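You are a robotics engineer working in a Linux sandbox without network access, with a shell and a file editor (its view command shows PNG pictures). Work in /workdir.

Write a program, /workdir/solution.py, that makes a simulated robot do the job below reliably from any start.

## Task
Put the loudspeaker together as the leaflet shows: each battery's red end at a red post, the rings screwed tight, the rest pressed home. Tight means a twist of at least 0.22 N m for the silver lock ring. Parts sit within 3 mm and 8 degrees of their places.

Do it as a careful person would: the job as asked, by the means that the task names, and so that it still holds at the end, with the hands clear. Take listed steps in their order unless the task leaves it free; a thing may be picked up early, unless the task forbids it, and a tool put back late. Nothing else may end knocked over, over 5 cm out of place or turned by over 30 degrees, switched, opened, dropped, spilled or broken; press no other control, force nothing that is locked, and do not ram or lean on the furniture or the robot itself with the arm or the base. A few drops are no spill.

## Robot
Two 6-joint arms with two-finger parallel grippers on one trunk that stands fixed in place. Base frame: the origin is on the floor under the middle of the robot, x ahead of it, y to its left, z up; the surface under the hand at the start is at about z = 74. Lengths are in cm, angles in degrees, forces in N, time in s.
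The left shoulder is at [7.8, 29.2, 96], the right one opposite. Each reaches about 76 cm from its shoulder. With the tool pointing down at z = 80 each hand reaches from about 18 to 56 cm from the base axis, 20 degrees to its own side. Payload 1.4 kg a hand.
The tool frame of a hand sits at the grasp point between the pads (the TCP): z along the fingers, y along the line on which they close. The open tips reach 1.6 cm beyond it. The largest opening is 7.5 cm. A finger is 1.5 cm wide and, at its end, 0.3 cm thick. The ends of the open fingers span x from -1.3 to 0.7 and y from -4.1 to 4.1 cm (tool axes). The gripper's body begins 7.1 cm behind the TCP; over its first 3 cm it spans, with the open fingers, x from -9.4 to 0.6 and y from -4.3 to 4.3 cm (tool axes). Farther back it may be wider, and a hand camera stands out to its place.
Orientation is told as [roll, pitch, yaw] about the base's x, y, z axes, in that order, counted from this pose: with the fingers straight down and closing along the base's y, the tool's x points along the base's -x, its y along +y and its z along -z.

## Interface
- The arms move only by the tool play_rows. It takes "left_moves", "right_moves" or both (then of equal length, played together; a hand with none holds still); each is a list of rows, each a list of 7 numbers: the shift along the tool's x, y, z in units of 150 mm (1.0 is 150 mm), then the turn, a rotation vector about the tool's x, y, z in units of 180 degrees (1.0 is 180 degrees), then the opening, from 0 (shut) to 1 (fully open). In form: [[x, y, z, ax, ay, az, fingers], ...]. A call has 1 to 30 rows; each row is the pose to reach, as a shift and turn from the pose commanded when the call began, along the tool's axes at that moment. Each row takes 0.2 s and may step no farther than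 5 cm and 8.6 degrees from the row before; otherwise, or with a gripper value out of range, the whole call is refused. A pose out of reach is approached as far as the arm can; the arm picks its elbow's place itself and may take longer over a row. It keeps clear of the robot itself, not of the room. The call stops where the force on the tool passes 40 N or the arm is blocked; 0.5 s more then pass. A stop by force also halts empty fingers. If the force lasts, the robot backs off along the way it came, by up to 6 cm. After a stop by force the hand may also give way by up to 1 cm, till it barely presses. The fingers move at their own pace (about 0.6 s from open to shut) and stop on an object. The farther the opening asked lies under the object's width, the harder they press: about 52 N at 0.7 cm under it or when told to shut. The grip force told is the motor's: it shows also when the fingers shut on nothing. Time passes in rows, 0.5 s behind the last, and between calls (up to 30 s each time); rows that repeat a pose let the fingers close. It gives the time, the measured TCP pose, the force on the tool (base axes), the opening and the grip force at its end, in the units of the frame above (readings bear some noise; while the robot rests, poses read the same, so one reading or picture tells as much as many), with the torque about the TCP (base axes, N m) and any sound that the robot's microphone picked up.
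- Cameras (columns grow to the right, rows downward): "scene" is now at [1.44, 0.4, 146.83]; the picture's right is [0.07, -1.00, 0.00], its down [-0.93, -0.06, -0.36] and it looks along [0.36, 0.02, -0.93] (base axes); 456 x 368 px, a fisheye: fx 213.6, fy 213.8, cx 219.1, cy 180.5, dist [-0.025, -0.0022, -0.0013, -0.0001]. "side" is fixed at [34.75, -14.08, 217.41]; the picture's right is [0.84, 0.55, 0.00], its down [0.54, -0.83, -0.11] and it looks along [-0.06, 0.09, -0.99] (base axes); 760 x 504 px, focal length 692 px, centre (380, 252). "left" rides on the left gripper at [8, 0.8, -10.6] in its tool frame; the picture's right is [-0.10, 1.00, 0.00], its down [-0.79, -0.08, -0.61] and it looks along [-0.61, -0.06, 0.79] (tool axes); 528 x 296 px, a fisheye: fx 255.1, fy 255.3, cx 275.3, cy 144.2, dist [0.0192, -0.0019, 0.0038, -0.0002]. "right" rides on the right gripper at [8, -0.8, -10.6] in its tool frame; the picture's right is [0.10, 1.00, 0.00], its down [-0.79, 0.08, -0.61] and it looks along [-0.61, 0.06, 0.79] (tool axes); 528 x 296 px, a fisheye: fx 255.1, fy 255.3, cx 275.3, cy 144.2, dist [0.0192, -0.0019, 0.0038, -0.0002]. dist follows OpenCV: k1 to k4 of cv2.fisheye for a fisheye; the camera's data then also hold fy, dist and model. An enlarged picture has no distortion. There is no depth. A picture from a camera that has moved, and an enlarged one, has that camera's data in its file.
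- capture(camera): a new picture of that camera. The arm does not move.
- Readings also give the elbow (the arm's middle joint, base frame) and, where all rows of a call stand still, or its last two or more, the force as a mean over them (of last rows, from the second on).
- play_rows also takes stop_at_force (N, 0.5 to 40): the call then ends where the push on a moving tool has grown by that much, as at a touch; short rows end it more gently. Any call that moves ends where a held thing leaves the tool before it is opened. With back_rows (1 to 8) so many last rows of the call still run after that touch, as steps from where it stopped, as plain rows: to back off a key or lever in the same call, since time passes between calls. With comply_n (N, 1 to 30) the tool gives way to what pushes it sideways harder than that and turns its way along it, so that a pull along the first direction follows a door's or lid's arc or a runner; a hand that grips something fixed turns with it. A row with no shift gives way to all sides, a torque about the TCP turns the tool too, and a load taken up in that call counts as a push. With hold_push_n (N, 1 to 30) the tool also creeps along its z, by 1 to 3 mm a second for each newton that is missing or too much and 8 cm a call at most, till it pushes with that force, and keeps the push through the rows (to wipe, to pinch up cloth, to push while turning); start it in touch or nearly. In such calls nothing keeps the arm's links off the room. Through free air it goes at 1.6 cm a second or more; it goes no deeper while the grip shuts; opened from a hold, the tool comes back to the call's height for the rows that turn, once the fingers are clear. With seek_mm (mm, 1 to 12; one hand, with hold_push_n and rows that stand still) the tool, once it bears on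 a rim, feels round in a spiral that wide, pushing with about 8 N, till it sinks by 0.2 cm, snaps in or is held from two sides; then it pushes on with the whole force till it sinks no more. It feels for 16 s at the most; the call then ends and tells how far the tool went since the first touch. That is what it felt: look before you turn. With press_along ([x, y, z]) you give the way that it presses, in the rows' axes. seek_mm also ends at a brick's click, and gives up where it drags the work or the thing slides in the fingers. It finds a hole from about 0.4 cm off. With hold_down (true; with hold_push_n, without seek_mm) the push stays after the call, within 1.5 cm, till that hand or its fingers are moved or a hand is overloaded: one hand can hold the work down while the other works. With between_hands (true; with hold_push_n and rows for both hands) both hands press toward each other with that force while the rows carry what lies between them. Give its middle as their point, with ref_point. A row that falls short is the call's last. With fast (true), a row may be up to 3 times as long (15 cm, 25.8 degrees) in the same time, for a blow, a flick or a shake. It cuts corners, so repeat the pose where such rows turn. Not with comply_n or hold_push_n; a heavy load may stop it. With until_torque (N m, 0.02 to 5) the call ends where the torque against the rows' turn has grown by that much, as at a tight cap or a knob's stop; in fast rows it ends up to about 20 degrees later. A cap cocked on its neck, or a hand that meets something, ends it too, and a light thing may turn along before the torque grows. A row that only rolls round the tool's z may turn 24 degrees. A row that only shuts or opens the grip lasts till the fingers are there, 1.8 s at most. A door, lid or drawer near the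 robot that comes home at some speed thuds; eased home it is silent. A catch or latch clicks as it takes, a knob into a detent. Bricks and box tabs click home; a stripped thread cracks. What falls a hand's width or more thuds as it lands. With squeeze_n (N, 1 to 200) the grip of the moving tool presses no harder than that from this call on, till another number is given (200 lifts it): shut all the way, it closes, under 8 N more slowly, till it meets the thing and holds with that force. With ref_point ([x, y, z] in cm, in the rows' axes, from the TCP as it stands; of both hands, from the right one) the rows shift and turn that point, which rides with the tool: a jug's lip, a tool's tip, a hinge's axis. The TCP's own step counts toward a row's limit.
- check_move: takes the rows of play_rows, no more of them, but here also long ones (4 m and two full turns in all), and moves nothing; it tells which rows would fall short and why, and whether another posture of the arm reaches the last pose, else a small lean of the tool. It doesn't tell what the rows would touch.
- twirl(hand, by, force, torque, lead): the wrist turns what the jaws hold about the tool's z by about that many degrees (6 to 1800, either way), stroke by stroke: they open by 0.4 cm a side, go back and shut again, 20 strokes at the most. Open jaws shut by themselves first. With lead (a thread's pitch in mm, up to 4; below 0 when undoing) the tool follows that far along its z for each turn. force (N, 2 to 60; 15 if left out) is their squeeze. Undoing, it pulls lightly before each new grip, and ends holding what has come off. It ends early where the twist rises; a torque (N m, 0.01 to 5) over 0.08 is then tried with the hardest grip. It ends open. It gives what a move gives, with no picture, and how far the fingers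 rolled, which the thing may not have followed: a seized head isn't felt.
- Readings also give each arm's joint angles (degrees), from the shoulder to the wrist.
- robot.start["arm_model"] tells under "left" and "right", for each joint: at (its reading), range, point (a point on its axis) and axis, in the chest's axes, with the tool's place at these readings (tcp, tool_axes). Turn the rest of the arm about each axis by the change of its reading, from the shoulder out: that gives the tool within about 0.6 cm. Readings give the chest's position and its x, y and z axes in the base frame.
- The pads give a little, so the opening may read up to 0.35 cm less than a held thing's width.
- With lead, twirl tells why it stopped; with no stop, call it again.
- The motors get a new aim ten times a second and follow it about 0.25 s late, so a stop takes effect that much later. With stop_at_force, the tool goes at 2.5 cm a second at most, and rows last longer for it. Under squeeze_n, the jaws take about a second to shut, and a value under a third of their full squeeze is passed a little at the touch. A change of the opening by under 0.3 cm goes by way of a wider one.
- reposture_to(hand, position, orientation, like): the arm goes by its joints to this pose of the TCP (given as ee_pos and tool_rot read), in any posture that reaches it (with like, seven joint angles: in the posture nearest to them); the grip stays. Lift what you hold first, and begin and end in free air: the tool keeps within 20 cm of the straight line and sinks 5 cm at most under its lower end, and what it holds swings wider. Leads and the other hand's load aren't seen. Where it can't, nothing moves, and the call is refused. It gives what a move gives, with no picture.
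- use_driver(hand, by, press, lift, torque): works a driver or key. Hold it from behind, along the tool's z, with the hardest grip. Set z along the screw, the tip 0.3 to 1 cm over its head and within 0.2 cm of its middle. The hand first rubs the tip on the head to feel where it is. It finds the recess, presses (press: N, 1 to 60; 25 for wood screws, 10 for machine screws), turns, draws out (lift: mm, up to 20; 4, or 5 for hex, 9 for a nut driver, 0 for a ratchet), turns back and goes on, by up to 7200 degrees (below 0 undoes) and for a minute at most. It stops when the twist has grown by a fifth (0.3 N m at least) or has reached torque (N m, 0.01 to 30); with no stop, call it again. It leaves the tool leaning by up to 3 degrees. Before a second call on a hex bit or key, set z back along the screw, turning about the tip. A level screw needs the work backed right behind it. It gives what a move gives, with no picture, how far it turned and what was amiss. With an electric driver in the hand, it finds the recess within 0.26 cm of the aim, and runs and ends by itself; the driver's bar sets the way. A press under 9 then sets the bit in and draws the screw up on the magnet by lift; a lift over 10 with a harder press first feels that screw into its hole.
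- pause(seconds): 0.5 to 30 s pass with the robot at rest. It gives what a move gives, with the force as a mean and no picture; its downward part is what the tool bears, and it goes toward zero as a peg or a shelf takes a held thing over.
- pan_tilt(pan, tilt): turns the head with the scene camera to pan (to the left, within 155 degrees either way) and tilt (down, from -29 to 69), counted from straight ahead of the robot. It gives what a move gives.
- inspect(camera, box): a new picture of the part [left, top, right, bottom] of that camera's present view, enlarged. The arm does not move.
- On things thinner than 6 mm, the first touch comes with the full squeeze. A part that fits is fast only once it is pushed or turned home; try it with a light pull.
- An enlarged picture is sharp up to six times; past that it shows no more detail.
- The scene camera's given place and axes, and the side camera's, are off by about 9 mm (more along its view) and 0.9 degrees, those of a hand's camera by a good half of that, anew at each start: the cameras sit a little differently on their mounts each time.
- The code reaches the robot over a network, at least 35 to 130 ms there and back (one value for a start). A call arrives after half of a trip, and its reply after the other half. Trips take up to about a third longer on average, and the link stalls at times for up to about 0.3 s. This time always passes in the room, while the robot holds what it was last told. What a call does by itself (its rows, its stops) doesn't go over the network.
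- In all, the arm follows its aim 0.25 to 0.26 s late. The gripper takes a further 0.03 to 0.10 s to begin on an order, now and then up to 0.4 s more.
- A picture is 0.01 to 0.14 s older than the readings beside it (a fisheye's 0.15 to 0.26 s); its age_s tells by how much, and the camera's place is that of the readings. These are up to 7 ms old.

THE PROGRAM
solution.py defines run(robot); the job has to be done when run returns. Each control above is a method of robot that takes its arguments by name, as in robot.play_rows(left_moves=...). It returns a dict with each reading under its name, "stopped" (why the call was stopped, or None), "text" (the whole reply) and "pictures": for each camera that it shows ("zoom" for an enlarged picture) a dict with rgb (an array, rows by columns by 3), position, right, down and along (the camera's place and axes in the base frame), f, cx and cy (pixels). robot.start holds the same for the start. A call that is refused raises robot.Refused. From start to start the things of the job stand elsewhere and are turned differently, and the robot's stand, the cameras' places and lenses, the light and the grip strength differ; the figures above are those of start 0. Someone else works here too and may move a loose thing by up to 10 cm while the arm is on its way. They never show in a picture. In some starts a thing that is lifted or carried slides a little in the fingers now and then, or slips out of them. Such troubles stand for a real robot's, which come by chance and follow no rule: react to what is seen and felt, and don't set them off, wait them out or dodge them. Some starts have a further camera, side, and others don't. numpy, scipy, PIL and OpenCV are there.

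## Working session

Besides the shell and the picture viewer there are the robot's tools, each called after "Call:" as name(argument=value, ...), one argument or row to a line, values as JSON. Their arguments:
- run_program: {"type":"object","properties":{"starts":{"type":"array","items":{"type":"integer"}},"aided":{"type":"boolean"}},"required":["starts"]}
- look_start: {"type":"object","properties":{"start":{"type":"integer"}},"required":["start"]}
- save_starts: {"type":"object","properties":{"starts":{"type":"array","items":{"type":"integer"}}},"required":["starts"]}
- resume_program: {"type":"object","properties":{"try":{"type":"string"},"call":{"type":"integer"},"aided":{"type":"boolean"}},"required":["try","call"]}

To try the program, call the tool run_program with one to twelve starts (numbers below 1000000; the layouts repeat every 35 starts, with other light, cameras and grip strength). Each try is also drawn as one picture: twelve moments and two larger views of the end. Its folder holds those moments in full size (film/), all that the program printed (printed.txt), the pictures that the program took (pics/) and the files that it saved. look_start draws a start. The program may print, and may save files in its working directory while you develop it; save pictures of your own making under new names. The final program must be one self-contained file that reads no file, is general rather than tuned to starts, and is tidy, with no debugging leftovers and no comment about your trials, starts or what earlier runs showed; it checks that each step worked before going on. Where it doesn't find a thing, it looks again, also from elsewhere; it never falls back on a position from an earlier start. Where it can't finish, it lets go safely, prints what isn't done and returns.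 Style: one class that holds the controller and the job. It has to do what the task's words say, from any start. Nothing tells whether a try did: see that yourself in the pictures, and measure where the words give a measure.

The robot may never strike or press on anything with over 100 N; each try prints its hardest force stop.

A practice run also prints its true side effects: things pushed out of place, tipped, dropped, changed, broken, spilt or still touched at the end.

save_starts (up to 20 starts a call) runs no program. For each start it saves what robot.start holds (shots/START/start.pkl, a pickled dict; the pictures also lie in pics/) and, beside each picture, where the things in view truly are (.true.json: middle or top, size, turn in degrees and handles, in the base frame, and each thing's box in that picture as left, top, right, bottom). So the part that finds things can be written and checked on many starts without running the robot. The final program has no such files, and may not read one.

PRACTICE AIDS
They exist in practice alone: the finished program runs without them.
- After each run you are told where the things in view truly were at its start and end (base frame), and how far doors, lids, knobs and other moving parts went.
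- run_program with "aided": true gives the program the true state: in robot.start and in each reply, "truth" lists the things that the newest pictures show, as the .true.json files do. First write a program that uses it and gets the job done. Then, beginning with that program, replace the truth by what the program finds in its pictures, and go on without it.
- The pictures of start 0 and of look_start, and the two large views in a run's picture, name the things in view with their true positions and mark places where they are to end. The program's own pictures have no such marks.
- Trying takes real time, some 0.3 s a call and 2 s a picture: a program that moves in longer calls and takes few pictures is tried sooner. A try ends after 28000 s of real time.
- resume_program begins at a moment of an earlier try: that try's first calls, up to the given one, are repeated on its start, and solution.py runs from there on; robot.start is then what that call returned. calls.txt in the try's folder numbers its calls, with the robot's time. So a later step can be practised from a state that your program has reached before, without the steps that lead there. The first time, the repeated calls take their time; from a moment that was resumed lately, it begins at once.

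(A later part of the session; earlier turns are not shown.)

Call:
run_program(
  starts=[20,21,22,23,24,25,26,27,28,29,30,31],
)

```text
start 20: the program ran to its end; ended at 1140 s after 438 calls; force stops 0; side effects: none; picture: runs/023_start20/film.png
truly, at the start (base frame, cm): blue circuit board middle [24.4, 10.2, 77.9], turned -90.0 degrees; woofer middle [30.0, 38.6, 76.4], turned -162.0 degrees; woofer middle [18.0, 17.3, 75.3], turned 50.0 degrees; purple battery middle [23.2, 25.0, 76.0], turned -165.0 degrees; purple battery middle [23.8, -2.2, 76.0], turned -178.0 degrees; teal baffle middle [34.1, 8.1, 76.1], turned -92.0 degrees; silver lock ring middle [52.9, 36.0, 74.9], turned 78.0 degrees; round grille middle [30.2, 48.7, 74.5], turned -78.0 degrees; copper tweeter middle [53.7, 16.2, 74.9], turned -9.0 degrees; orange bumper middle [45.2, 33.4, 76.7], turned 32.0 degrees; silver lock ring middle [32.3, -18.0, 76.0], turned -29.0 degrees; round grille middle [23.4, -18.4, 75.6], turned 106.0 degrees; copper tweeter middle [52.0, -11.0, 74.9], turned 148.0 degrees; orange bumper middle [41.0, -7.5, 76.7], turned 165.0 degrees; white bass tube middle [51.3, 27.3, 75.1], turned -52.0 degrees; yellow knob middle [32.0, -7.2, 75.8], turned 10.0 degrees
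truly, at the end (base frame, cm): blue circuit board middle [42.2, 10.2, 77.9], turned -91.0 degrees; woofer middle [42.2, 17.3, 78.9], turned 97.0 degrees; woofer middle [18.0, 17.3, 75.3], turned 50.0 degrees; purple battery middle [42.2, 16.8, 76.4], turned -91.0 degrees; purple battery middle [42.2, 3.6, 76.4], turned -90.0 degrees; teal baffle middle [42.2, 10.2, 78.5], turned -90.0 degrees; silver lock ring middle [52.9, 36.0, 74.9], turned 78.0 degrees; round grille middle [30.2, 48.7, 74.5], turned -78.0 degrees; copper tweeter middle [53.7, 16.2, 74.9], turned -9.0 degrees; orange bumper middle [45.2, 33.4, 76.7], turned 32.0 degrees; silver lock ring middle [32.3, -18.0, 76.0], turned -29.0 degrees; round grille middle [33.0, 17.2, 75.6], turned 96.0 degrees; copper tweeter middle [52.0, -11.0, 74.9], turned 148.0 degrees; orange bumper middle [41.0, -7.5, 76.7], turned 165.0 degrees; white bass tube middle [51.3, 27.3, 75.1], turned -52.0 degrees; yellow knob middle [32.0, -7.2, 75.8], turned 10.0 degrees

start 21: the program ran to its end; ended at 1679 s after 1028 calls; force stops 0; side effects: none; picture: runs/023_start21/film.png
truly, at the start (base frame, cm): blue circuit board middle [29.4, 0.2, 77.9], turned -90.0 degrees; woofer middle [51.3, 20.0, 76.4], turned -25.0 degrees; woofer middle [58.3, -4.1, 75.7], turned 70.0 degrees; purple battery middle [27.6, 17.4, 76.0], turned 176.0 degrees; purple battery middle [22.2, -6.8, 74.9], turned 81.0 degrees; teal baffle middle [37.7, 0.2, 76.1], turned -90.0 degrees; silver lock ring middle [39.0, 33.6, 74.9], turned 114.0 degrees; round grille middle [34.3, 23.6, 75.6], turned -25.0 degrees; copper tweeter middle [25.0, 31.7, 74.9], turned 89.0 degrees; orange bumper middle [23.1, 25.6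, 76.2], turned 73.0 degrees; silver lock ring middle [46.0, -26.5, 76.0], turned 17.0 degrees; round grille middle [39.0, -16.5, 75.6], turned -147.0 degrees; copper tweeter middle [21.4, -13.3, 74.9], turned -166.0 degrees; orange bumper middle [28.1, -26.3, 76.7], turned -137.0 degrees; white bass tube middle [27.0, 10.1, 76.2], turned -69.0 degrees; yellow knob middle [52.9, -26.3, 75.8], turned -152.0 degrees
truly, at the end (base frame, cm): blue circuit board middle [47.2, 0.2, 77.9], turned -89.0 degrees; woofer middle [47.2, 7.4, 78.9], turned -105.0 degrees; woofer middle [47.3, -6.8, 78.9], turned 68.0 degrees; purple battery middle [47.2, 6.9, 76.5], turned -90.0 degrees; purple battery middle [47.2, -6.3, 76.4], turned -90.0 degrees; teal baffle middle [47.2, 0.3, 78.5], turned -90.0 degrees; silver lock ring middle [47.2, 7.4, 79.8], turned 9.0 degrees; round grille middle [47.2, 7.4, 81.0], turned 59.0 degrees; copper tweeter middle [47.2, 3.0, 78.7], turned -92.0 degrees; orange bumper middle [47.2, 11.7, 77.1], turned 90.0 degrees; silver lock ring middle [47.3, -6.8, 79.8], turned -87.0 degrees; round grille middle [47.3, -6.8, 81.0], turned -150.0 degrees; copper tweeter middle [47.2, -2.5, 78.7], turned -25.0 degrees; orange bumper middle [47.2, -11.1, 77.1], turned 90.0 degrees; white bass tube middle [48.6, 0.3, 78.4], turned -118.0 degrees; yellow knob middle [45.8, 0.2, 79.5], turned -121.0 degrees

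start 22: the program ran to its end; ended at 1310 s after 748 calls; force stops 0; side effects: none; picture: runs/023_start22/film.png
truly, at the start (base frame, cm): blue circuit board middle [29.4, 5.2, 77.9], turned -90.0 degrees; woofer middle [30.1, 34.8, 76.4], turned 46.0 degrees; woofer middle [34.8, -30.0, 75.3], turned 177.0 degrees; purple battery middle [24.0, 8.1, 74.9], turned -102.0 degrees; purple battery middle [21.7, -10.3, 74.9], turned 144.0 degrees; teal baffle middle [37.7, 5.2, 76.1], turned -90.0 degrees; silver lock ring middle [39.5, 34.1, 76.0], turned -148.0 degrees; round grille middle [21.1, 22.1, 74.5], turned -104.0 degrees; copper tweeter middle [52.9, 24.7, 76.0], turned -175.0 degrees; orange bumper middle [57.0, 31.8, 76.2], turned 120.0 degrees; silver lock ring middle [35.7, -13.4, 76.0], turned 86.0 degrees; round grille middle [51.5, -16.6, 75.6], turned 5.0 degrees; copper tweeter middle [53.5, 9.7, 76.0], turned -50.0 degrees; orange bumper middle [23.7, -24.5, 74.8], turned -156.0 degrees; white bass tube middle [40.2, 41.0, 75.1], turned 3.0 degrees; yellow knob middle [56.7, -22.4, 74.7], turned -74.0 degrees
truly, at the end (base frame, cm): blue circuit board middle [47.2, 5.2, 77.9], turned -91.0 degrees; woofer middle [47.1, 12.3, 78.9], turned 96.0 degrees; woofer middle [47.2, -2.0, 78.9], turned 134.0 degrees; purple battery middle [47.2, -1.4, 76.5], turned -90.0 degrees; purple battery middle [47.2, 11.8, 76.4], turned -91.0 degrees; teal baffle middle [47.2, 5.2, 78.5], turned -90.0 degrees; silver lock ring middle [47.2, 12.3, 79.8], turned 177.0 degrees; round grille middle [47.2, 12.3, 81.0], turned -7.0 degrees; copper tweeter middle [47.2, 7.9, 78.7], turned 164.0 degrees; orange bumper middle [47.2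, 16.6, 77.1], turned 89.0 degrees; silver lock ring middle [47.2, -1.9, 79.8], turned -41.0 degrees; round grille middle [47.2, -1.9, 81.0], turned -28.0 degrees; copper tweeter middle [47.2, 2.4, 78.7], turned -132.0 degrees; orange bumper middle [47.2, -6.2, 77.1], turned -89.0 degrees; white bass tube middle [48.6, 5.2, 78.4], turned -119.0 degrees; yellow knob middle [45.8, 5.2, 79.5], turned -54.0 degrees

start 23: the program ran to its end; ended at 1467 s after 839 calls; force stops 0; side effects: none; picture: runs/023_start23/film.png
truly, at the start (base frame, cm): blue circuit board middle [29.4, 5.2, 77.9], turned -90.0 degrees; woofer middle [27.8, 29.0, 76.4], turned 95.0 degrees; woofer middle [23.0, -6.4, 75.3], turned 165.0 degrees; purple battery middle [20.7, 19.5, 74.9], turned 89.0 degrees; purple battery middle [29.4, -3.3, 76.0], turned -90.0 degrees; teal baffle middle [37.7, 5.2, 76.1], turned -90.0 degrees; silver lock ring middle [39.7, 38.0, 75.5], turned -82.0 degrees; round grille middle [39.5, 46.2, 74.5], turned -109.0 degrees; copper tweeter middle [45.7, 29.7, 76.0], turned 76.0 degrees; orange bumper middle [52.7, 24.8, 76.7], turned 81.0 degrees; silver lock ring middle [52.1, -19.4, 76.0], turned -18.0 degrees; round grille middle [25.4, -16.1, 75.5], turned -97.0 degrees; copper tweeter middle [30.4, -27.0, 74.9], turned -121.0 degrees; orange bumper middle [34.0, -11.8, 76.7], turned 114.0 degrees; white bass tube middle [57.0, 20.4, 75.1], turned -161.0 degrees; yellow knob middle [56.5, -2.8, 74.7], turned 94.0 degrees
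truly, at the end (base frame, cm): blue circuit board middle [47.2, 5.3, 77.9], turned -90.0 degrees; woofer middle [47.2, 12.4, 78.9], turned 165.0 degrees; woofer middle [47.2, -1.9, 78.9], turned 155.0 degrees; purple battery middle [47.2, -1.4, 76.4], turned -90.0 degrees; purple battery middle [47.2, 11.8, 76.4], turned -90.0 degrees; teal baffle middle [47.2, 5.2, 78.5], turned -90.0 degrees; silver lock ring middle [47.2, 12.3, 79.8], turned -108.0 degrees; round grille middle [47.2, 12.3, 81.0], turned 120.0 degrees; copper tweeter middle [47.2, 2.5, 78.7], turned 177.0 degrees; orange bumper middle [47.3, 16.6, 77.1], turned 90.0 degrees; silver lock ring middle [47.2, -1.9, 79.8], turned 49.0 degrees; round grille middle [47.2, -1.9, 81.0], turned -167.0 degrees; copper tweeter middle [47.2, 8.0, 78.7], turned 30.0 degrees; orange bumper middle [47.2, -6.2, 77.1], turned 90.0 degrees; white bass tube middle [48.6, 5.2, 78.4], turned -164.0 degrees; yellow knob middle [45.8, 5.3, 79.5], turned 85.0 degrees

start 24: the program ran to its end; ended at 1325 s after 824 calls; force stops 0; side effects: none; picture: runs/023_start24/film.png
truly, at the start (base frame, cm): blue circuit board middle [34.4, 10.2, 77.9], turned -90.0 degrees; woofer middle [50.2, 36.3, 76.4], turned -145.0 degrees; woofer middle [40.8, -5.2, 76.4], turned -154.0 degrees; purple battery middle [28.1, 25.5, 75.5], turned 4.0 degrees; purple battery middle [27.8, 4.0, 74.9], turned 114.0 degrees; teal baffle middle [42.7, 10.2, 76.1], turned -90.0 degrees; silver lock ring middle [44.4, 45.8, 74.9], turned 118.0 degrees; round grille middle [30.8, 47.5, 74.5], turned -100.0 degrees; copper tweeter middle [58.0, 0.6, 76.0], turned -60.0 degrees; orange bumper middle [61.5, 31.1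, 76.3], turned 114.0 degrees; silver lock ring middle [43.3, -17.0, 76.0], turned 32.0 degrees; round grille middle [34.8, -13.7, 75.6], turned 85.0 degrees; copper tweeter middle [55.5, -12.5, 76.0], turned 97.0 degrees; orange bumper middle [32.2, -22.5, 74.8], turned 142.0 degrees; white bass tube middle [59.5, 21.9, 76.2], turned 125.0 degrees; yellow knob middle [62.2, -14.7, 74.7], turned -98.0 degrees
truly, at the end (base frame, cm): blue circuit board middle [52.2, 10.1, 77.9], turned -89.0 degrees; woofer middle [52.2, 3.0, 78.9], turned -91.0 degrees; woofer middle [52.2, 17.3, 78.9], turned -120.0 degrees; purple battery middle [52.2, 16.8, 76.4], turned -90.0 degrees; purple battery middle [52.2, 3.6, 76.4], turned -90.0 degrees; teal baffle middle [52.2, 10.2, 78.5], turned -90.0 degrees; silver lock ring middle [52.2, 17.3, 79.8], turned 106.0 degrees; round grille middle [52.2, 17.3, 81.0], turned -47.0 degrees; copper tweeter middle [52.2, 12.9, 78.7], turned -77.0 degrees; orange bumper middle [52.2, 21.6, 77.1], turned 90.0 degrees; silver lock ring middle [52.2, 3.1, 79.8], turned -9.0 degrees; round grille middle [52.2, 3.1, 81.0], turned 148.0 degrees; copper tweeter middle [52.2, 7.4, 78.7], turned 44.0 degrees; orange bumper middle [52.2, -1.2, 77.1], turned 90.0 degrees; white bass tube middle [53.6, 10.2, 78.4], turned 106.0 degrees; yellow knob middle [50.8, 10.1, 79.5], turned -66.0 degrees

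start 25: the program ran to its end; ended at 1745 s after 979 calls; force stops 0; side effects: none; picture: runs/023_start25/film.png
truly, at the start (base frame, cm): blue circuit board middle [39.4, -4.8, 77.9], turned -90.0 degrees; woofer middle [49.4, 9.9, 76.4], turned 72.0 degrees; woofer middle [64.2, -10.2, 76.4], turned -102.0 degrees; purple battery middle [39.4, 3.7, 76.0], turned -90.0 degrees; purple battery middle [34.1, -19.7, 74.9], turned 78.0 degrees; teal baffle middle [47.7, -4.8, 76.1], turned -90.0 degrees; silver lock ring middle [52.8, 20.1, 76.0], turned 111.0 degrees; round grille middle [67.9, 21.9, 74.5], turned 85.0 degrees; copper tweeter middle [33.4, -2.1, 74.9], turned -88.0 degrees; orange bumper middle [33.2, 18.8, 74.8], turned -1.0 degrees; silver lock ring middle [49.9, -39.5, 74.9], turned 161.0 degrees; round grille middle [65.1, -21.6, 75.5], turned -84.0 degrees; copper tweeter middle [33.0, -25.8, 74.9], turned 90.0 degrees; orange bumper middle [42.5, -40.1, 75.6], turned -154.0 degrees; white bass tube middle [31.8, 11.0, 75.1], turned 101.0 degrees; yellow knob middle [32.8, -34.5, 74.7], turned 131.0 degrees
truly, at the end (base frame, cm): blue circuit board middle [57.2, -4.8, 77.9], turned -90.0 degrees; woofer middle [57.2, 2.3, 78.9], turned 13.0 degrees; woofer middle [57.2, -11.9, 78.9], turned -113.0 degrees; purple battery middle [57.3, 1.8, 76.4], turned -90.0 degrees; purple battery middle [57.2, -11.4, 76.4], turned -89.0 degrees; teal baffle middle [57.2, -4.8, 78.5], turned -90.0 degrees; silver lock ring middle [57.2, 2.3, 79.8], turned 80.0 degrees; round grille middle [57.2, 2.3, 81.0], turned 60.0 degrees; copper tweeter middle [57.2, -2.0, 78.7], turned -68.0 degrees; orange bumper middle [57.2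, -16.2, 77.1], turned 90.0 degrees; silver lock ring middle [57.2, -11.9, 79.8], turned 150.0 degrees; round grille middle [57.2, -11.9, 81.0], turned -57.0 degrees; copper tweeter middle [57.2, -7.5, 78.7], turned 92.0 degrees; orange bumper middle [57.3, 6.6, 77.1], turned -91.0 degrees; white bass tube middle [58.6, -4.8, 78.4], turned 63.0 degrees; yellow knob middle [55.8, -4.8, 79.5], turned 90.0 degrees

start 26: the program ran to its end; ended at 1879 s after 1179 calls; force stops 0; side effects: none; picture: runs/023_start26/film.png
truly, at the start (base frame, cm): blue circuit board middle [34.4, -4.8, 77.9], turned -90.0 degrees; woofer middle [56.1, 20.8, 76.4], turned 84.0 degrees; woofer middle [36.8, -40.0, 75.3], turned 69.0 degrees; purple battery middle [26.9, 12.4, 74.9], turned 89.0 degrees; purple battery middle [28.3, -13.8, 74.9], turned -87.0 degrees; teal baffle middle [42.7, -4.8, 76.1], turned -90.0 degrees; silver lock ring middle [47.4, 20.1, 76.0], turned -59.0 degrees; round grille middle [25.1, -2.2, 74.5], turned -54.0 degrees; copper tweeter middle [31.6, 13.5, 76.0], turned -160.0 degrees; orange bumper middle [33.6, 27.8, 75.6], turned -102.0 degrees; silver lock ring middle [45.7, -30.8, 76.0], turned -90.0 degrees; round grille middle [54.2, -30.1, 75.6], turned -118.0 degrees; copper tweeter middle [62.9, -14.3, 74.9], turned 14.0 degrees; orange bumper middle [47.1, -40.3, 75.6], turned 170.0 degrees; white bass tube middle [57.8, -5.3, 76.2], turned 148.0 degrees; yellow knob middle [62.8, -22.8, 74.7], turned -124.0 degrees
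truly, at the end (base frame, cm): blue circuit board middle [52.2, -4.8, 77.9], turned -90.0 degrees; woofer middle [52.2, 2.3, 78.9], turned 24.0 degrees; woofer middle [52.3, -11.9, 78.9], turned -161.0 degrees; purple battery middle [52.2, -11.4, 76.4], turned -92.0 degrees; purple battery middle [52.2, 1.8, 76.4], turned -90.0 degrees; teal baffle middle [52.2, -4.8, 78.5], turned -90.0 degrees; silver lock ring middle [52.2, 2.3, 79.8], turned -43.0 degrees; round grille middle [52.2, 2.3, 81.0], turned -12.0 degrees; copper tweeter middle [52.3, -7.6, 78.7], turned -120.0 degrees; orange bumper middle [52.2, 6.6, 77.1], turned 90.0 degrees; silver lock ring middle [52.3, -11.9, 79.8], turned -96.0 degrees; round grille middle [52.3, -11.9, 81.0], turned 13.0 degrees; copper tweeter middle [52.2, -2.1, 78.7], turned 65.0 degrees; orange bumper middle [52.3, -16.2, 77.1], turned -90.0 degrees; white bass tube middle [53.6, -4.8, 78.4], turned 159.0 degrees; yellow knob middle [50.8, -4.8, 79.5], turned 31.0 degrees

start 27: the program ran to its end; ended at 1459 s after 866 calls; force stops 0; side effects: none; picture: runs/023_start27/film.png
truly, at the start (base frame, cm): blue circuit board middle [29.4, -9.8, 77.9], turned -90.0 degrees; woofer middle [39.2, 24.4, 75.3], turned -127.0 degrees; woofer middle [26.0, -22.7, 76.4], turned -2.0 degrees; purple battery middle [26.3, 1.0, 76.0], turned 77.0 degrees; purple battery middle [33.2, -23.5, 76.0], turned -160.0 degrees; teal baffle middle [37.7, -9.8, 76.1], turned -90.0 degrees; silver lock ring middle [40.7, 16.2, 76.0], turned -90.0 degrees; round grille middle [29.3, 19.4, 75.6], turned 114.0 degrees; copper tweeter middle [22.2, -8.9, 74.9], turned -127.0 degrees; orange bumper middle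 [55.8, -16.2, 76.4], turned 76.0 degrees; silver lock ring middle [56.8, -36.3, 75.6], turned -112.0 degrees; round grille middle [37.8, -48.6, 74.5], turned 38.0 degrees; copper tweeter middle [49.0, -26.2, 76.0], turned -5.0 degrees; orange bumper middle [48.4, -34.6, 76.7], turned 176.0 degrees; white bass tube middle [55.5, 18.1, 75.1], turned 39.0 degrees; yellow knob middle [44.6, -37.8, 75.8], turned 136.0 degrees
truly, at the end (base frame, cm): blue circuit board middle [47.2, -9.8, 77.9], turned -90.0 degrees; woofer middle [47.2, -2.7, 78.9], turned -146.0 degrees; woofer middle [47.2, -16.9, 78.9], turned -73.0 degrees; purple battery middle [47.3, -3.2, 76.4], turned -90.0 degrees; purple battery middle [47.2, -16.4, 76.4], turned -91.0 degrees; teal baffle middle [47.2, -9.8, 78.5], turned -90.0 degrees; silver lock ring middle [47.2, -2.7, 79.8], turned -46.0 degrees; round grille middle [47.2, -2.7, 81.0], turned 115.0 degrees; copper tweeter middle [47.3, -12.6, 78.7], turned -48.0 degrees; orange bumper middle [47.3, 1.6, 77.1], turned 89.0 degrees; silver lock ring middle [47.3, -16.9, 79.8], turned -82.0 degrees; round grille middle [47.3, -16.9, 81.0], turned 128.0 degrees; copper tweeter middle [47.2, -7.1, 78.7], turned 176.0 degrees; orange bumper middle [47.2, -21.2, 77.1], turned 90.0 degrees; white bass tube middle [48.6, -9.8, 78.4], turned -80.0 degrees; yellow knob middle [45.8, -9.8, 79.5], turned 107.0 degrees

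start 28: the program ran to its end; ended at 1961 s after 1165 calls; force stops 0; side effects: none; picture: runs/023_start28/film.png
truly, at the start (base frame, cm): blue circuit board middle [39.4, -9.8, 77.9], turned -90.0 degrees; woofer middle [43.1, 25.7, 75.3], turned 51.0 degrees; woofer middle [43.2, -30.6, 76.4], turned 79.0 degrees; purple battery middle [36.9, 1.6, 76.0], turned 75.0 degrees; purple battery middle [34.1, -23.2, 74.9], turned 81.0 degrees; teal baffle middle [47.7, -9.8, 76.1], turned -90.0 degrees; silver lock ring middle [55.8, 14.9, 76.0], turned -91.0 degrees; round grille middle [46.3, 13.7, 75.6], turned -65.0 degrees; copper tweeter middle [55.6, 9.3, 76.0], turned 21.0 degrees; orange bumper middle [67.8, 0.4, 75.6], turned 10.0 degrees; silver lock ring middle [50.7, -35.8, 76.0], turned -90.0 degrees; round grille middle [60.2, -28.1, 75.6], turned 50.0 degrees; copper tweeter middle [38.1, -38.2, 76.0], turned 78.0 degrees; orange bumper middle [46.8, -42.8, 75.6], turned -122.0 degrees; white bass tube middle [44.8, 3.6, 76.2], turned -170.0 degrees; yellow knob middle [64.4, -19.0, 75.8], turned 97.0 degrees
truly, at the end (base frame, cm): blue circuit board middle [57.3, -9.8, 77.9], turned -90.0 degrees; woofer middle [57.3, -2.7, 78.9], turned -21.0 degrees; woofer middle [57.2, -16.9, 78.9], turned 54.0 degrees; purple battery middle [57.2, -16.4, 76.5], turned -90.0 degrees; purple battery middle [57.3, -3.2, 76.4], turned -89.0 degrees; teal baffle middle [57.3, -9.8, 78.5], turned -90.0 degrees; silver lock ring middle [57.3, -2.7, 79.8], turned -114.0 degrees; round grille middle [57.3, -2.7, 81.0], turned -96.0 degrees; copper tweeter middle [57.3, -12.6, 78.7], turned -69.0 degrees; orange bumper middle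 [57.2, -21.2, 77.1], turned -91.0 degrees; silver lock ring middle [57.2, -16.9, 79.8], turned -122.0 degrees; round grille middle [57.2, -16.9, 81.0], turned 5.0 degrees; copper tweeter middle [57.3, -7.1, 78.7], turned -142.0 degrees; orange bumper middle [57.3, 1.6, 77.1], turned -91.0 degrees; white bass tube middle [58.7, -9.8, 78.4], turned -171.0 degrees; yellow knob middle [55.9, -9.8, 79.5], turned 99.0 degrees

start 29: the program ran to its end; ended at 1720 s after 985 calls; force stops 0; side effects: none; picture: runs/023_start29/film.png
truly, at the start (base frame, cm): blue circuit board middle [34.4, 0.2, 77.9], turned -90.0 degrees; woofer middle [63.1, 6.8, 75.7], turned -61.0 degrees; woofer middle [37.2, -28.9, 76.4], turned 148.0 degrees; purple battery middle [34.7, 5.5, 76.0], turned 9.0 degrees; purple battery middle [34.4, -8.3, 76.0], turned -90.0 degrees; teal baffle middle [42.7, 0.2, 76.1], turned -90.0 degrees; silver lock ring middle [52.0, 26.7, 76.0], turned 104.0 degrees; round grille middle [29.7, 32.2, 75.1], turned 21.0 degrees; copper tweeter middle [62.4, 17.7, 74.9], turned 121.0 degrees; orange bumper middle [61.4, -14.1, 76.3], turned 131.0 degrees; silver lock ring middle [45.3, -35.6, 74.9], turned -79.0 degrees; round grille middle [33.3, -15.9, 75.6], turned 95.0 degrees; copper tweeter middle [27.2, -1.2, 74.9], turned -120.0 degrees; orange bumper middle [61.4, -7.8, 76.3], turned 127.0 degrees; white bass tube middle [36.3, 20.1, 76.2], turned 83.0 degrees; yellow knob middle [30.8, -31.8, 74.9], turned -5.0 degrees
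truly, at the end (base frame, cm): blue circuit board middle [52.2, 0.2, 77.9], turned -89.0 degrees; woofer middle [52.3, 7.3, 78.9], turned -20.0 degrees; woofer middle [52.2, -6.9, 78.9], turned 91.0 degrees; purple battery middle [52.2, 6.8, 76.4], turned -91.0 degrees; purple battery middle [52.2, -6.4, 76.4], turned -90.0 degrees; teal baffle middle [52.2, 0.2, 78.5], turned -90.0 degrees; silver lock ring middle [52.2, 7.3, 79.8], turned 139.0 degrees; round grille middle [52.2, 7.3, 81.0], turned 144.0 degrees; copper tweeter middle [52.2, -2.5, 78.7], turned 63.0 degrees; orange bumper middle [52.2, -11.2, 77.1], turned 90.0 degrees; silver lock ring middle [52.2, -6.9, 79.8], turned -99.0 degrees; round grille middle [52.2, -6.9, 81.0], turned 97.0 degrees; copper tweeter middle [52.2, 3.0, 78.7], turned -147.0 degrees; orange bumper middle [52.2, 11.6, 77.1], turned 90.0 degrees; white bass tube middle [53.6, 0.2, 78.4], turned 156.0 degrees; yellow knob middle [50.8, 0.2, 79.5], turned 145.0 degrees

start 30: the program ran to its end; ended at 2085 s after 1302 calls; force stops 0; side effects: none; picture: runs/023_start30/film.png
truly, at the start (base frame, cm): blue circuit board middle [44.4, 5.2, 77.9], turned -90.0 degrees; woofer middle [73.1, 10.3, 75.7], turned 90.0 degrees; woofer middle [62.8, -13.9, 76.4], turned 2.0 degrees; purple battery middle [44.4, 13.7, 76.0], turned -90.0 degrees; purple battery middle [38.0, -2.0, 75.5], turned 179.0 degrees; teal baffle middle [52.7, 5.2, 76.1], turned -90.0 degrees; silver lock ring middle [48.7, 38.6, 74.9], turned -176.0 degrees; round grille middle [40.0, 25.9, 75.4], turned -149.0 degrees; copper tweeter middle [62.9, 33.4, 76.0], turned 116.0 degrees; orange bumper middle [69.4, 20.6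, 76.7], turned 165.0 degrees; silver lock ring middle [54.8, -23.3, 76.0], turned 90.0 degrees; round grille middle [39.7, -20.9, 75.3], turned -159.0 degrees; copper tweeter middle [48.3, -30.6, 74.9], turned -43.0 degrees; orange bumper middle [55.5, -29.1, 75.6], turned 72.0 degrees; white bass tube middle [69.3, 34.0, 76.2], turned -121.0 degrees; yellow knob middle [38.5, -5.4, 74.7], turned -101.0 degrees
truly, at the end (base frame, cm): blue circuit board middle [62.3, 5.2, 77.9], turned -90.0 degrees; woofer middle [62.3, 12.3, 78.9], turned 169.0 degrees; woofer middle [62.3, -1.9, 78.9], turned -22.0 degrees; purple battery middle [62.3, 11.8, 76.4], turned -89.0 degrees; purple battery middle [62.3, -1.4, 76.4], turned -90.0 degrees; teal baffle middle [62.3, 5.2, 78.5], turned -90.0 degrees; silver lock ring middle [62.3, 12.3, 79.8], turned -163.0 degrees; round grille middle [62.3, 12.3, 81.0], turned 152.0 degrees; copper tweeter middle [62.3, 2.4, 78.8], turned 33.0 degrees; orange bumper middle [62.3, 16.6, 77.1], turned 91.0 degrees; silver lock ring middle [62.3, -1.9, 79.8], turned -123.0 degrees; round grille middle [62.3, -1.9, 81.0], turned 120.0 degrees; copper tweeter middle [62.3, 8.0, 78.7], turned 55.0 degrees; orange bumper middle [62.3, -6.2, 77.1], turned 90.0 degrees; white bass tube middle [63.7, 5.2, 78.4], turned -150.0 degrees; yellow knob middle [60.9, 5.2, 79.5], turned -91.0 degrees

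start 31: the program ran to its end; ended at 1562 s after 899 calls; force stops 0; side effects: none; picture: runs/023_start31/film.png
truly, at the start (base frame, cm): blue circuit board middle [39.4, -9.8, 77.9], turned -90.0 degrees; woofer middle [52.9, 7.4, 76.4], turned 25.0 degrees; woofer middle [37.6, -32.2, 76.4], turned 23.0 degrees; purple battery middle [33.3, 5.8, 75.5], turned -24.0 degrees; purple battery middle [33.1, -16.6, 74.9], turned -64.0 degrees; teal baffle middle [47.7, -9.8, 76.1], turned -90.0 degrees; silver lock ring middle [49.4, 23.9, 74.9], turned -167.0 degrees; round grille middle [57.5, 15.7, 75.6], turned 30.0 degrees; copper tweeter middle [38.9, 15.4, 76.0], turned -19.0 degrees; orange bumper middle [68.3, 15.9, 75.6], turned 92.0 degrees; silver lock ring middle [50.7, -30.6, 76.0], turned 13.0 degrees; round grille middle [64.4, -26.2, 75.6], turned -88.0 degrees; copper tweeter middle [40.8, -22.1, 76.0], turned 13.0 degrees; orange bumper middle [65.4, 0.5, 76.6], turned 87.0 degrees; white bass tube middle [65.9, 4.0, 75.1], turned 104.0 degrees; yellow knob middle [54.2, -39.4, 75.8], turned 146.0 degrees
truly, at the end (base frame, cm): blue circuit board middle [57.2, -9.8, 77.9], turned -91.0 degrees; woofer middle [57.2, -2.7, 78.9], turned 32.0 degrees; woofer middle [57.2, -16.9, 78.9], turned -18.0 degrees; purple battery middle [57.2, -3.2, 76.4], turned -89.0 degrees; purple battery middle [57.2, -16.4, 76.4], turned -90.0 degrees; teal baffle middle [57.2, -9.8, 78.5], turned -90.0 degrees; silver lock ring middle [57.2, -2.7, 79.8], turned 166.0 degrees; round grille middle [57.2, -2.7, 81.0], turned -80.0 degrees; copper tweeter middle [57.2, -7.1, 78.7], turned 30.0 degrees; orange bumper middle [57.2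, 1.6, 77.1], turned 91.0 degrees; silver lock ring middle [57.2, -16.9, 79.8], turned -42.0 degrees; round grille middle [57.2, -16.9, 81.0], turned -50.0 degrees; copper tweeter middle [57.2, -12.6, 78.7], turned -8.0 degrees; orange bumper middle [57.2, -21.2, 77.1], turned 90.0 degrees; white bass tube middle [58.6, -9.8, 78.4], turned 84.0 degrees; yellow knob middle [55.8, -9.8, 79.5], turned -174.0 degrees
```

```bash
cd /workdir; for d in runs/023_*; do echo "== $d $(tail -1 $d/log.txt)"; grep -h "PRINT\|CRASH\|LOGERR\|stopped\|out of reach\|refused" $d/log.txt | sed 's/PRINT //; s/; the commanded.*//' | cut -c1-120 | head -24; done; ls runs/023_start21 | grep -v "^f[0-9]"; cat runs/023_start21/printed.txt | head
```

```text
== runs/023_start20 [438 1140s] END real 2077 cpu 580
[240 385s] Setback: the woofer is not where it was.
[250 420s] Setback: the woofer is not where it was.
[260 456s] Setback: the woofer is not where it was.
[270 509s] Setback: the woofer is not where it was.
[301 592s] Setback: the woofer is not where it was.
[312 646s] Setback: the woofer is not where it was.
[328 715s] Setback: the woofer is hidden from the hand.
[338 746s] Setback: the woofer is not where it was.
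[352 806s] Setback: the woofer is not where it was.
[367 871s] Setback: the woofer is not where it was.
[382 941s] Setback: the woofer is hidden from the hand.
[397 1007s] Setback: the woofer is not where it was.
[423 1104s] Setback: no woofer is in sight.
[433 1130s] Setback: the woofer is not where it was.
[433 1130s] Stopping: giving up on the woofer.
[438 1140s] Not done: woofer, ring, ring, grille, grille, tweeter, tweeter, tube, knob, bumper, bumper.
== runs/023_start21 [1028 1679s] END real 3658 cpu 219
[41 104s]  !! stopped in row 8 (left hand): the held thing left the tool
[41 104s] Setback: the arm was stopped.
[91 213s]  !! stopped in row 3 (left hand): the held thing left the tool
[93 216s] Setback: the grip on the battery missed.
[211 384s] Setback: the case is not recognised.
[241 431s] Setback: the battery is not where it was.
[1028 1679s] The loudspeaker is assembled.
== runs/023_start22 [748 1310s] END real 2577 cpu 124
[748 1310s] The loudspeaker is assembled.
== runs/023_start23 [839 1466s] END real 2960 cpu 242
[267 442s]  !! left hand out of reach, approached as far as the arm can: row 2 (row 2: the arm would meet the robot's bo
[267 442s] Setback: the arm was stopped.
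[289 483s]  !! stopped in row 9 (right hand): the held thing left the tool
[289 483s] Setback: the arm was stopped.
[633 1152s] Setback: the tube does not sit in the fingers as it should.
[675 1222s] Setback: the tube does not sit in the fingers as it should.
[839 1466s] The loudspeaker is assembled.
== runs/023_start24 [824 1325s] END real 2881 cpu 135
[209 315s] Setback: the woofer is not where it was.
[824 1325s] The loudspeaker is assembled.
== runs/023_start25 [979 1745s] END real 3385 cpu 203
[842 1456s]  !! right hand out of reach, approached as far as the arm can: row 3 (row 3: the arm would meet the robot's 
[842 1456s] Setback: the arm was stopped.
[859 1497s]  !! right hand out of reach, approached as far as the arm can: row 2 (row 2: the arm would meet the robot's 
[859 1497s] Setback: the arm was stopped.
[875 1544s]  !! right hand out of reach, approached as far as the arm can: row 2 (row 2: the arm would meet the robot's 
[875 1544s] Setback: the arm was stopped.
[892 1592s]  !! right hand out of reach, approached as far as the arm can: row 2 (row 2: the arm would meet the robot's 
[892 1592s] Setback: the arm was stopped.
[979 1745s] The loudspeaker is assembled.
== runs/023_start26 [1179 1879s] END real 4123 cpu 218
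[250 403s] Setback: the woofer is not where it was.
[778 1248s] Setback: the knob does not go in.
[897 1422s] Setback: the knob does not go in.
[1025 1609s] Setback: the knob does not go in.
[1179 1879s] The loudspeaker is assembled.
== runs/023_start27 [866 1459s] END real 3170 cpu 171
[128 233s] Setback: the battery does not go in.
[196 337s] Setback: the battery is not where it was.
[687 1194s] Setback: the tube is not where it was.
[866 1459s] The loudspeaker is assembled.
== runs/023_start28 [1165 1961s] END real 4232 cpu 231
[118 227s] Setback: the case is not recognised.
[187 332s] Setback: the case is not recognised.
[195 350s] Setback: the case is not recognised.
[218 389s] Setback: the case is not recognised.
[969 1648s] Setback: the tube does not sit in the fingers as it should.
[1165 1961s] The loudspeaker is assembled.
== runs/023_start29 [985 1720s] END real 3605 cpu 190
[93 188s] Setback: the grip on the battery missed.
[111 220s] Setback: the grip on the battery missed.
[770 1377s] Setback: the knob is not where it was.
[780 1394s]  !! stopped in row 4 (right hand): the arm was blocked
[780 1394s] Setback: the arm was stopped.
[985 1720s] The loudspeaker is assembled.
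== runs/023_start30 [1302 2085s] END real 4680 cpu 240
[43 106s] Setback: the grip on the woofer missed.
[66 158s] Setback: the woofer does not sit in the fingers as it should.
[459 735s] Setback: the ring is not where it was.
[720 1152s] Setback: the ring does not go in.
[1302 2085s] The loudspeaker is assembled.
== runs/023_start31 [899 1562s] END real 3360 cpu 141
[899 1562s] The loudspeaker is assembled.
calls.txt
film
film.png
joints.txt
log.txt
pics
printed.txt
solution.py
state0.pkl
state1.pkl
state10.pkl
state11.pkl
state12.pkl
state13.pkl
state14.pkl
state15.pkl
state2.pkl
state3.pkl
state4.pkl
state5.pkl
state6.pkl
state7.pkl
state8.pkl
state9.pkl
```

View /workdir/runs/023_start20/film.png

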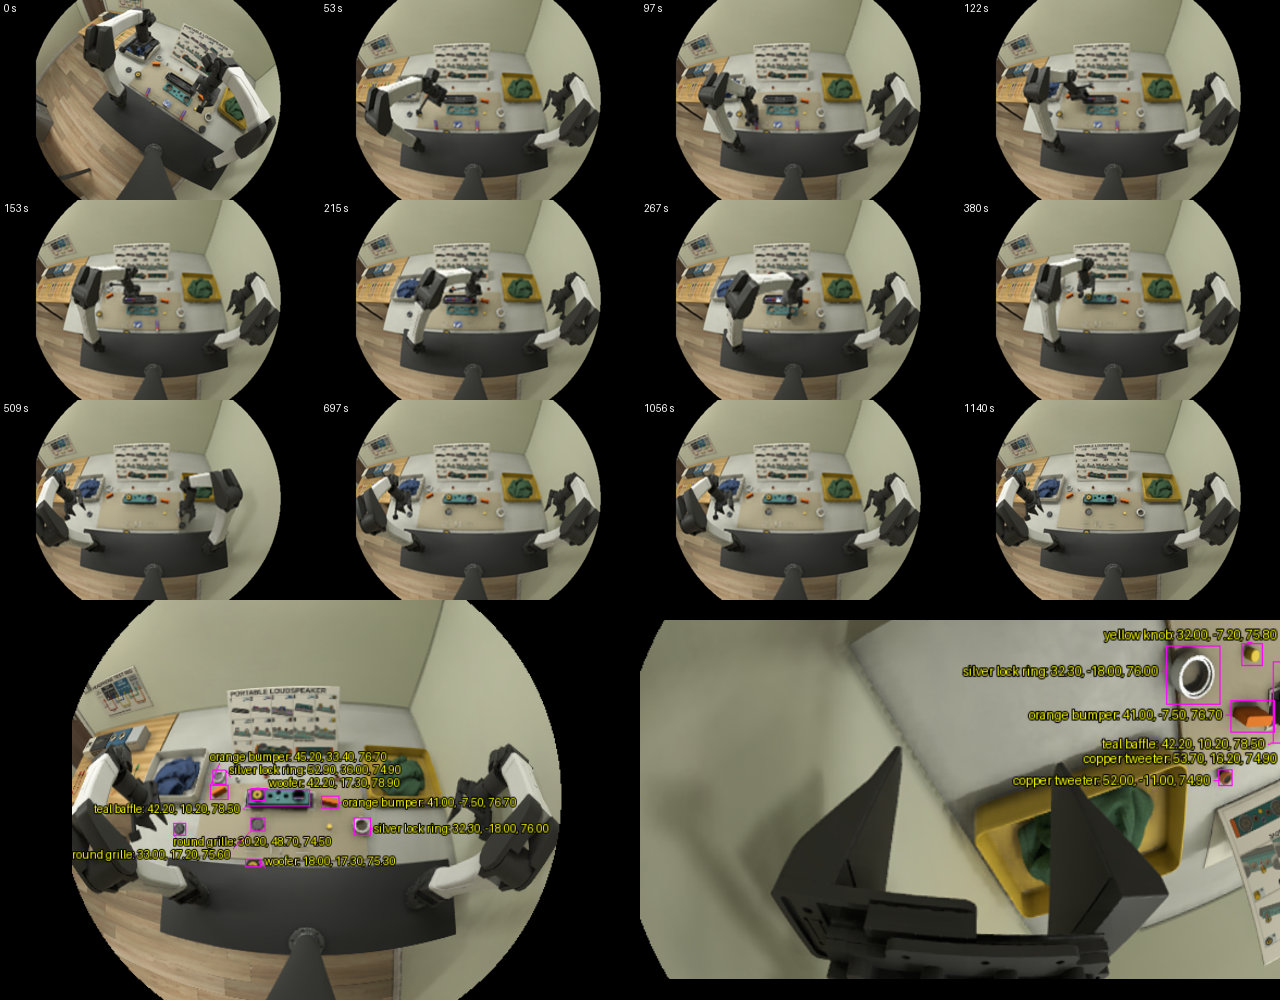

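```bash
cd /workdir; ls; wc -l src/*; cat mk.sh; cat dev/cfg.py
```

```text
__pycache__
dev
dumptruth.py
kin0.py
mk.sh
pics
runs
shots
solution.py
src
start0
tile.py
v.png
v2.png
   267 src/10_geometry.py
   210 src/20_vision.py
    88 src/25_gripper.py
   148 src/28_arm.py
   137 src/30_parts.py
   259 src/35_planning.py
   290 src/40_survey.py
   449 src/50_controller.py
   169 src/55_survey.py
   488 src/60_handling.py
   198 src/70_job.py
  2703 total
#!/bin/sh
# mk.sh [dev files...] : builds solution.py from src plus dev files
cd /workdir && cat src/*.py "$@" > solution.py && python3 -m py_compile solution.py
CFG.update(limit=6300)
```

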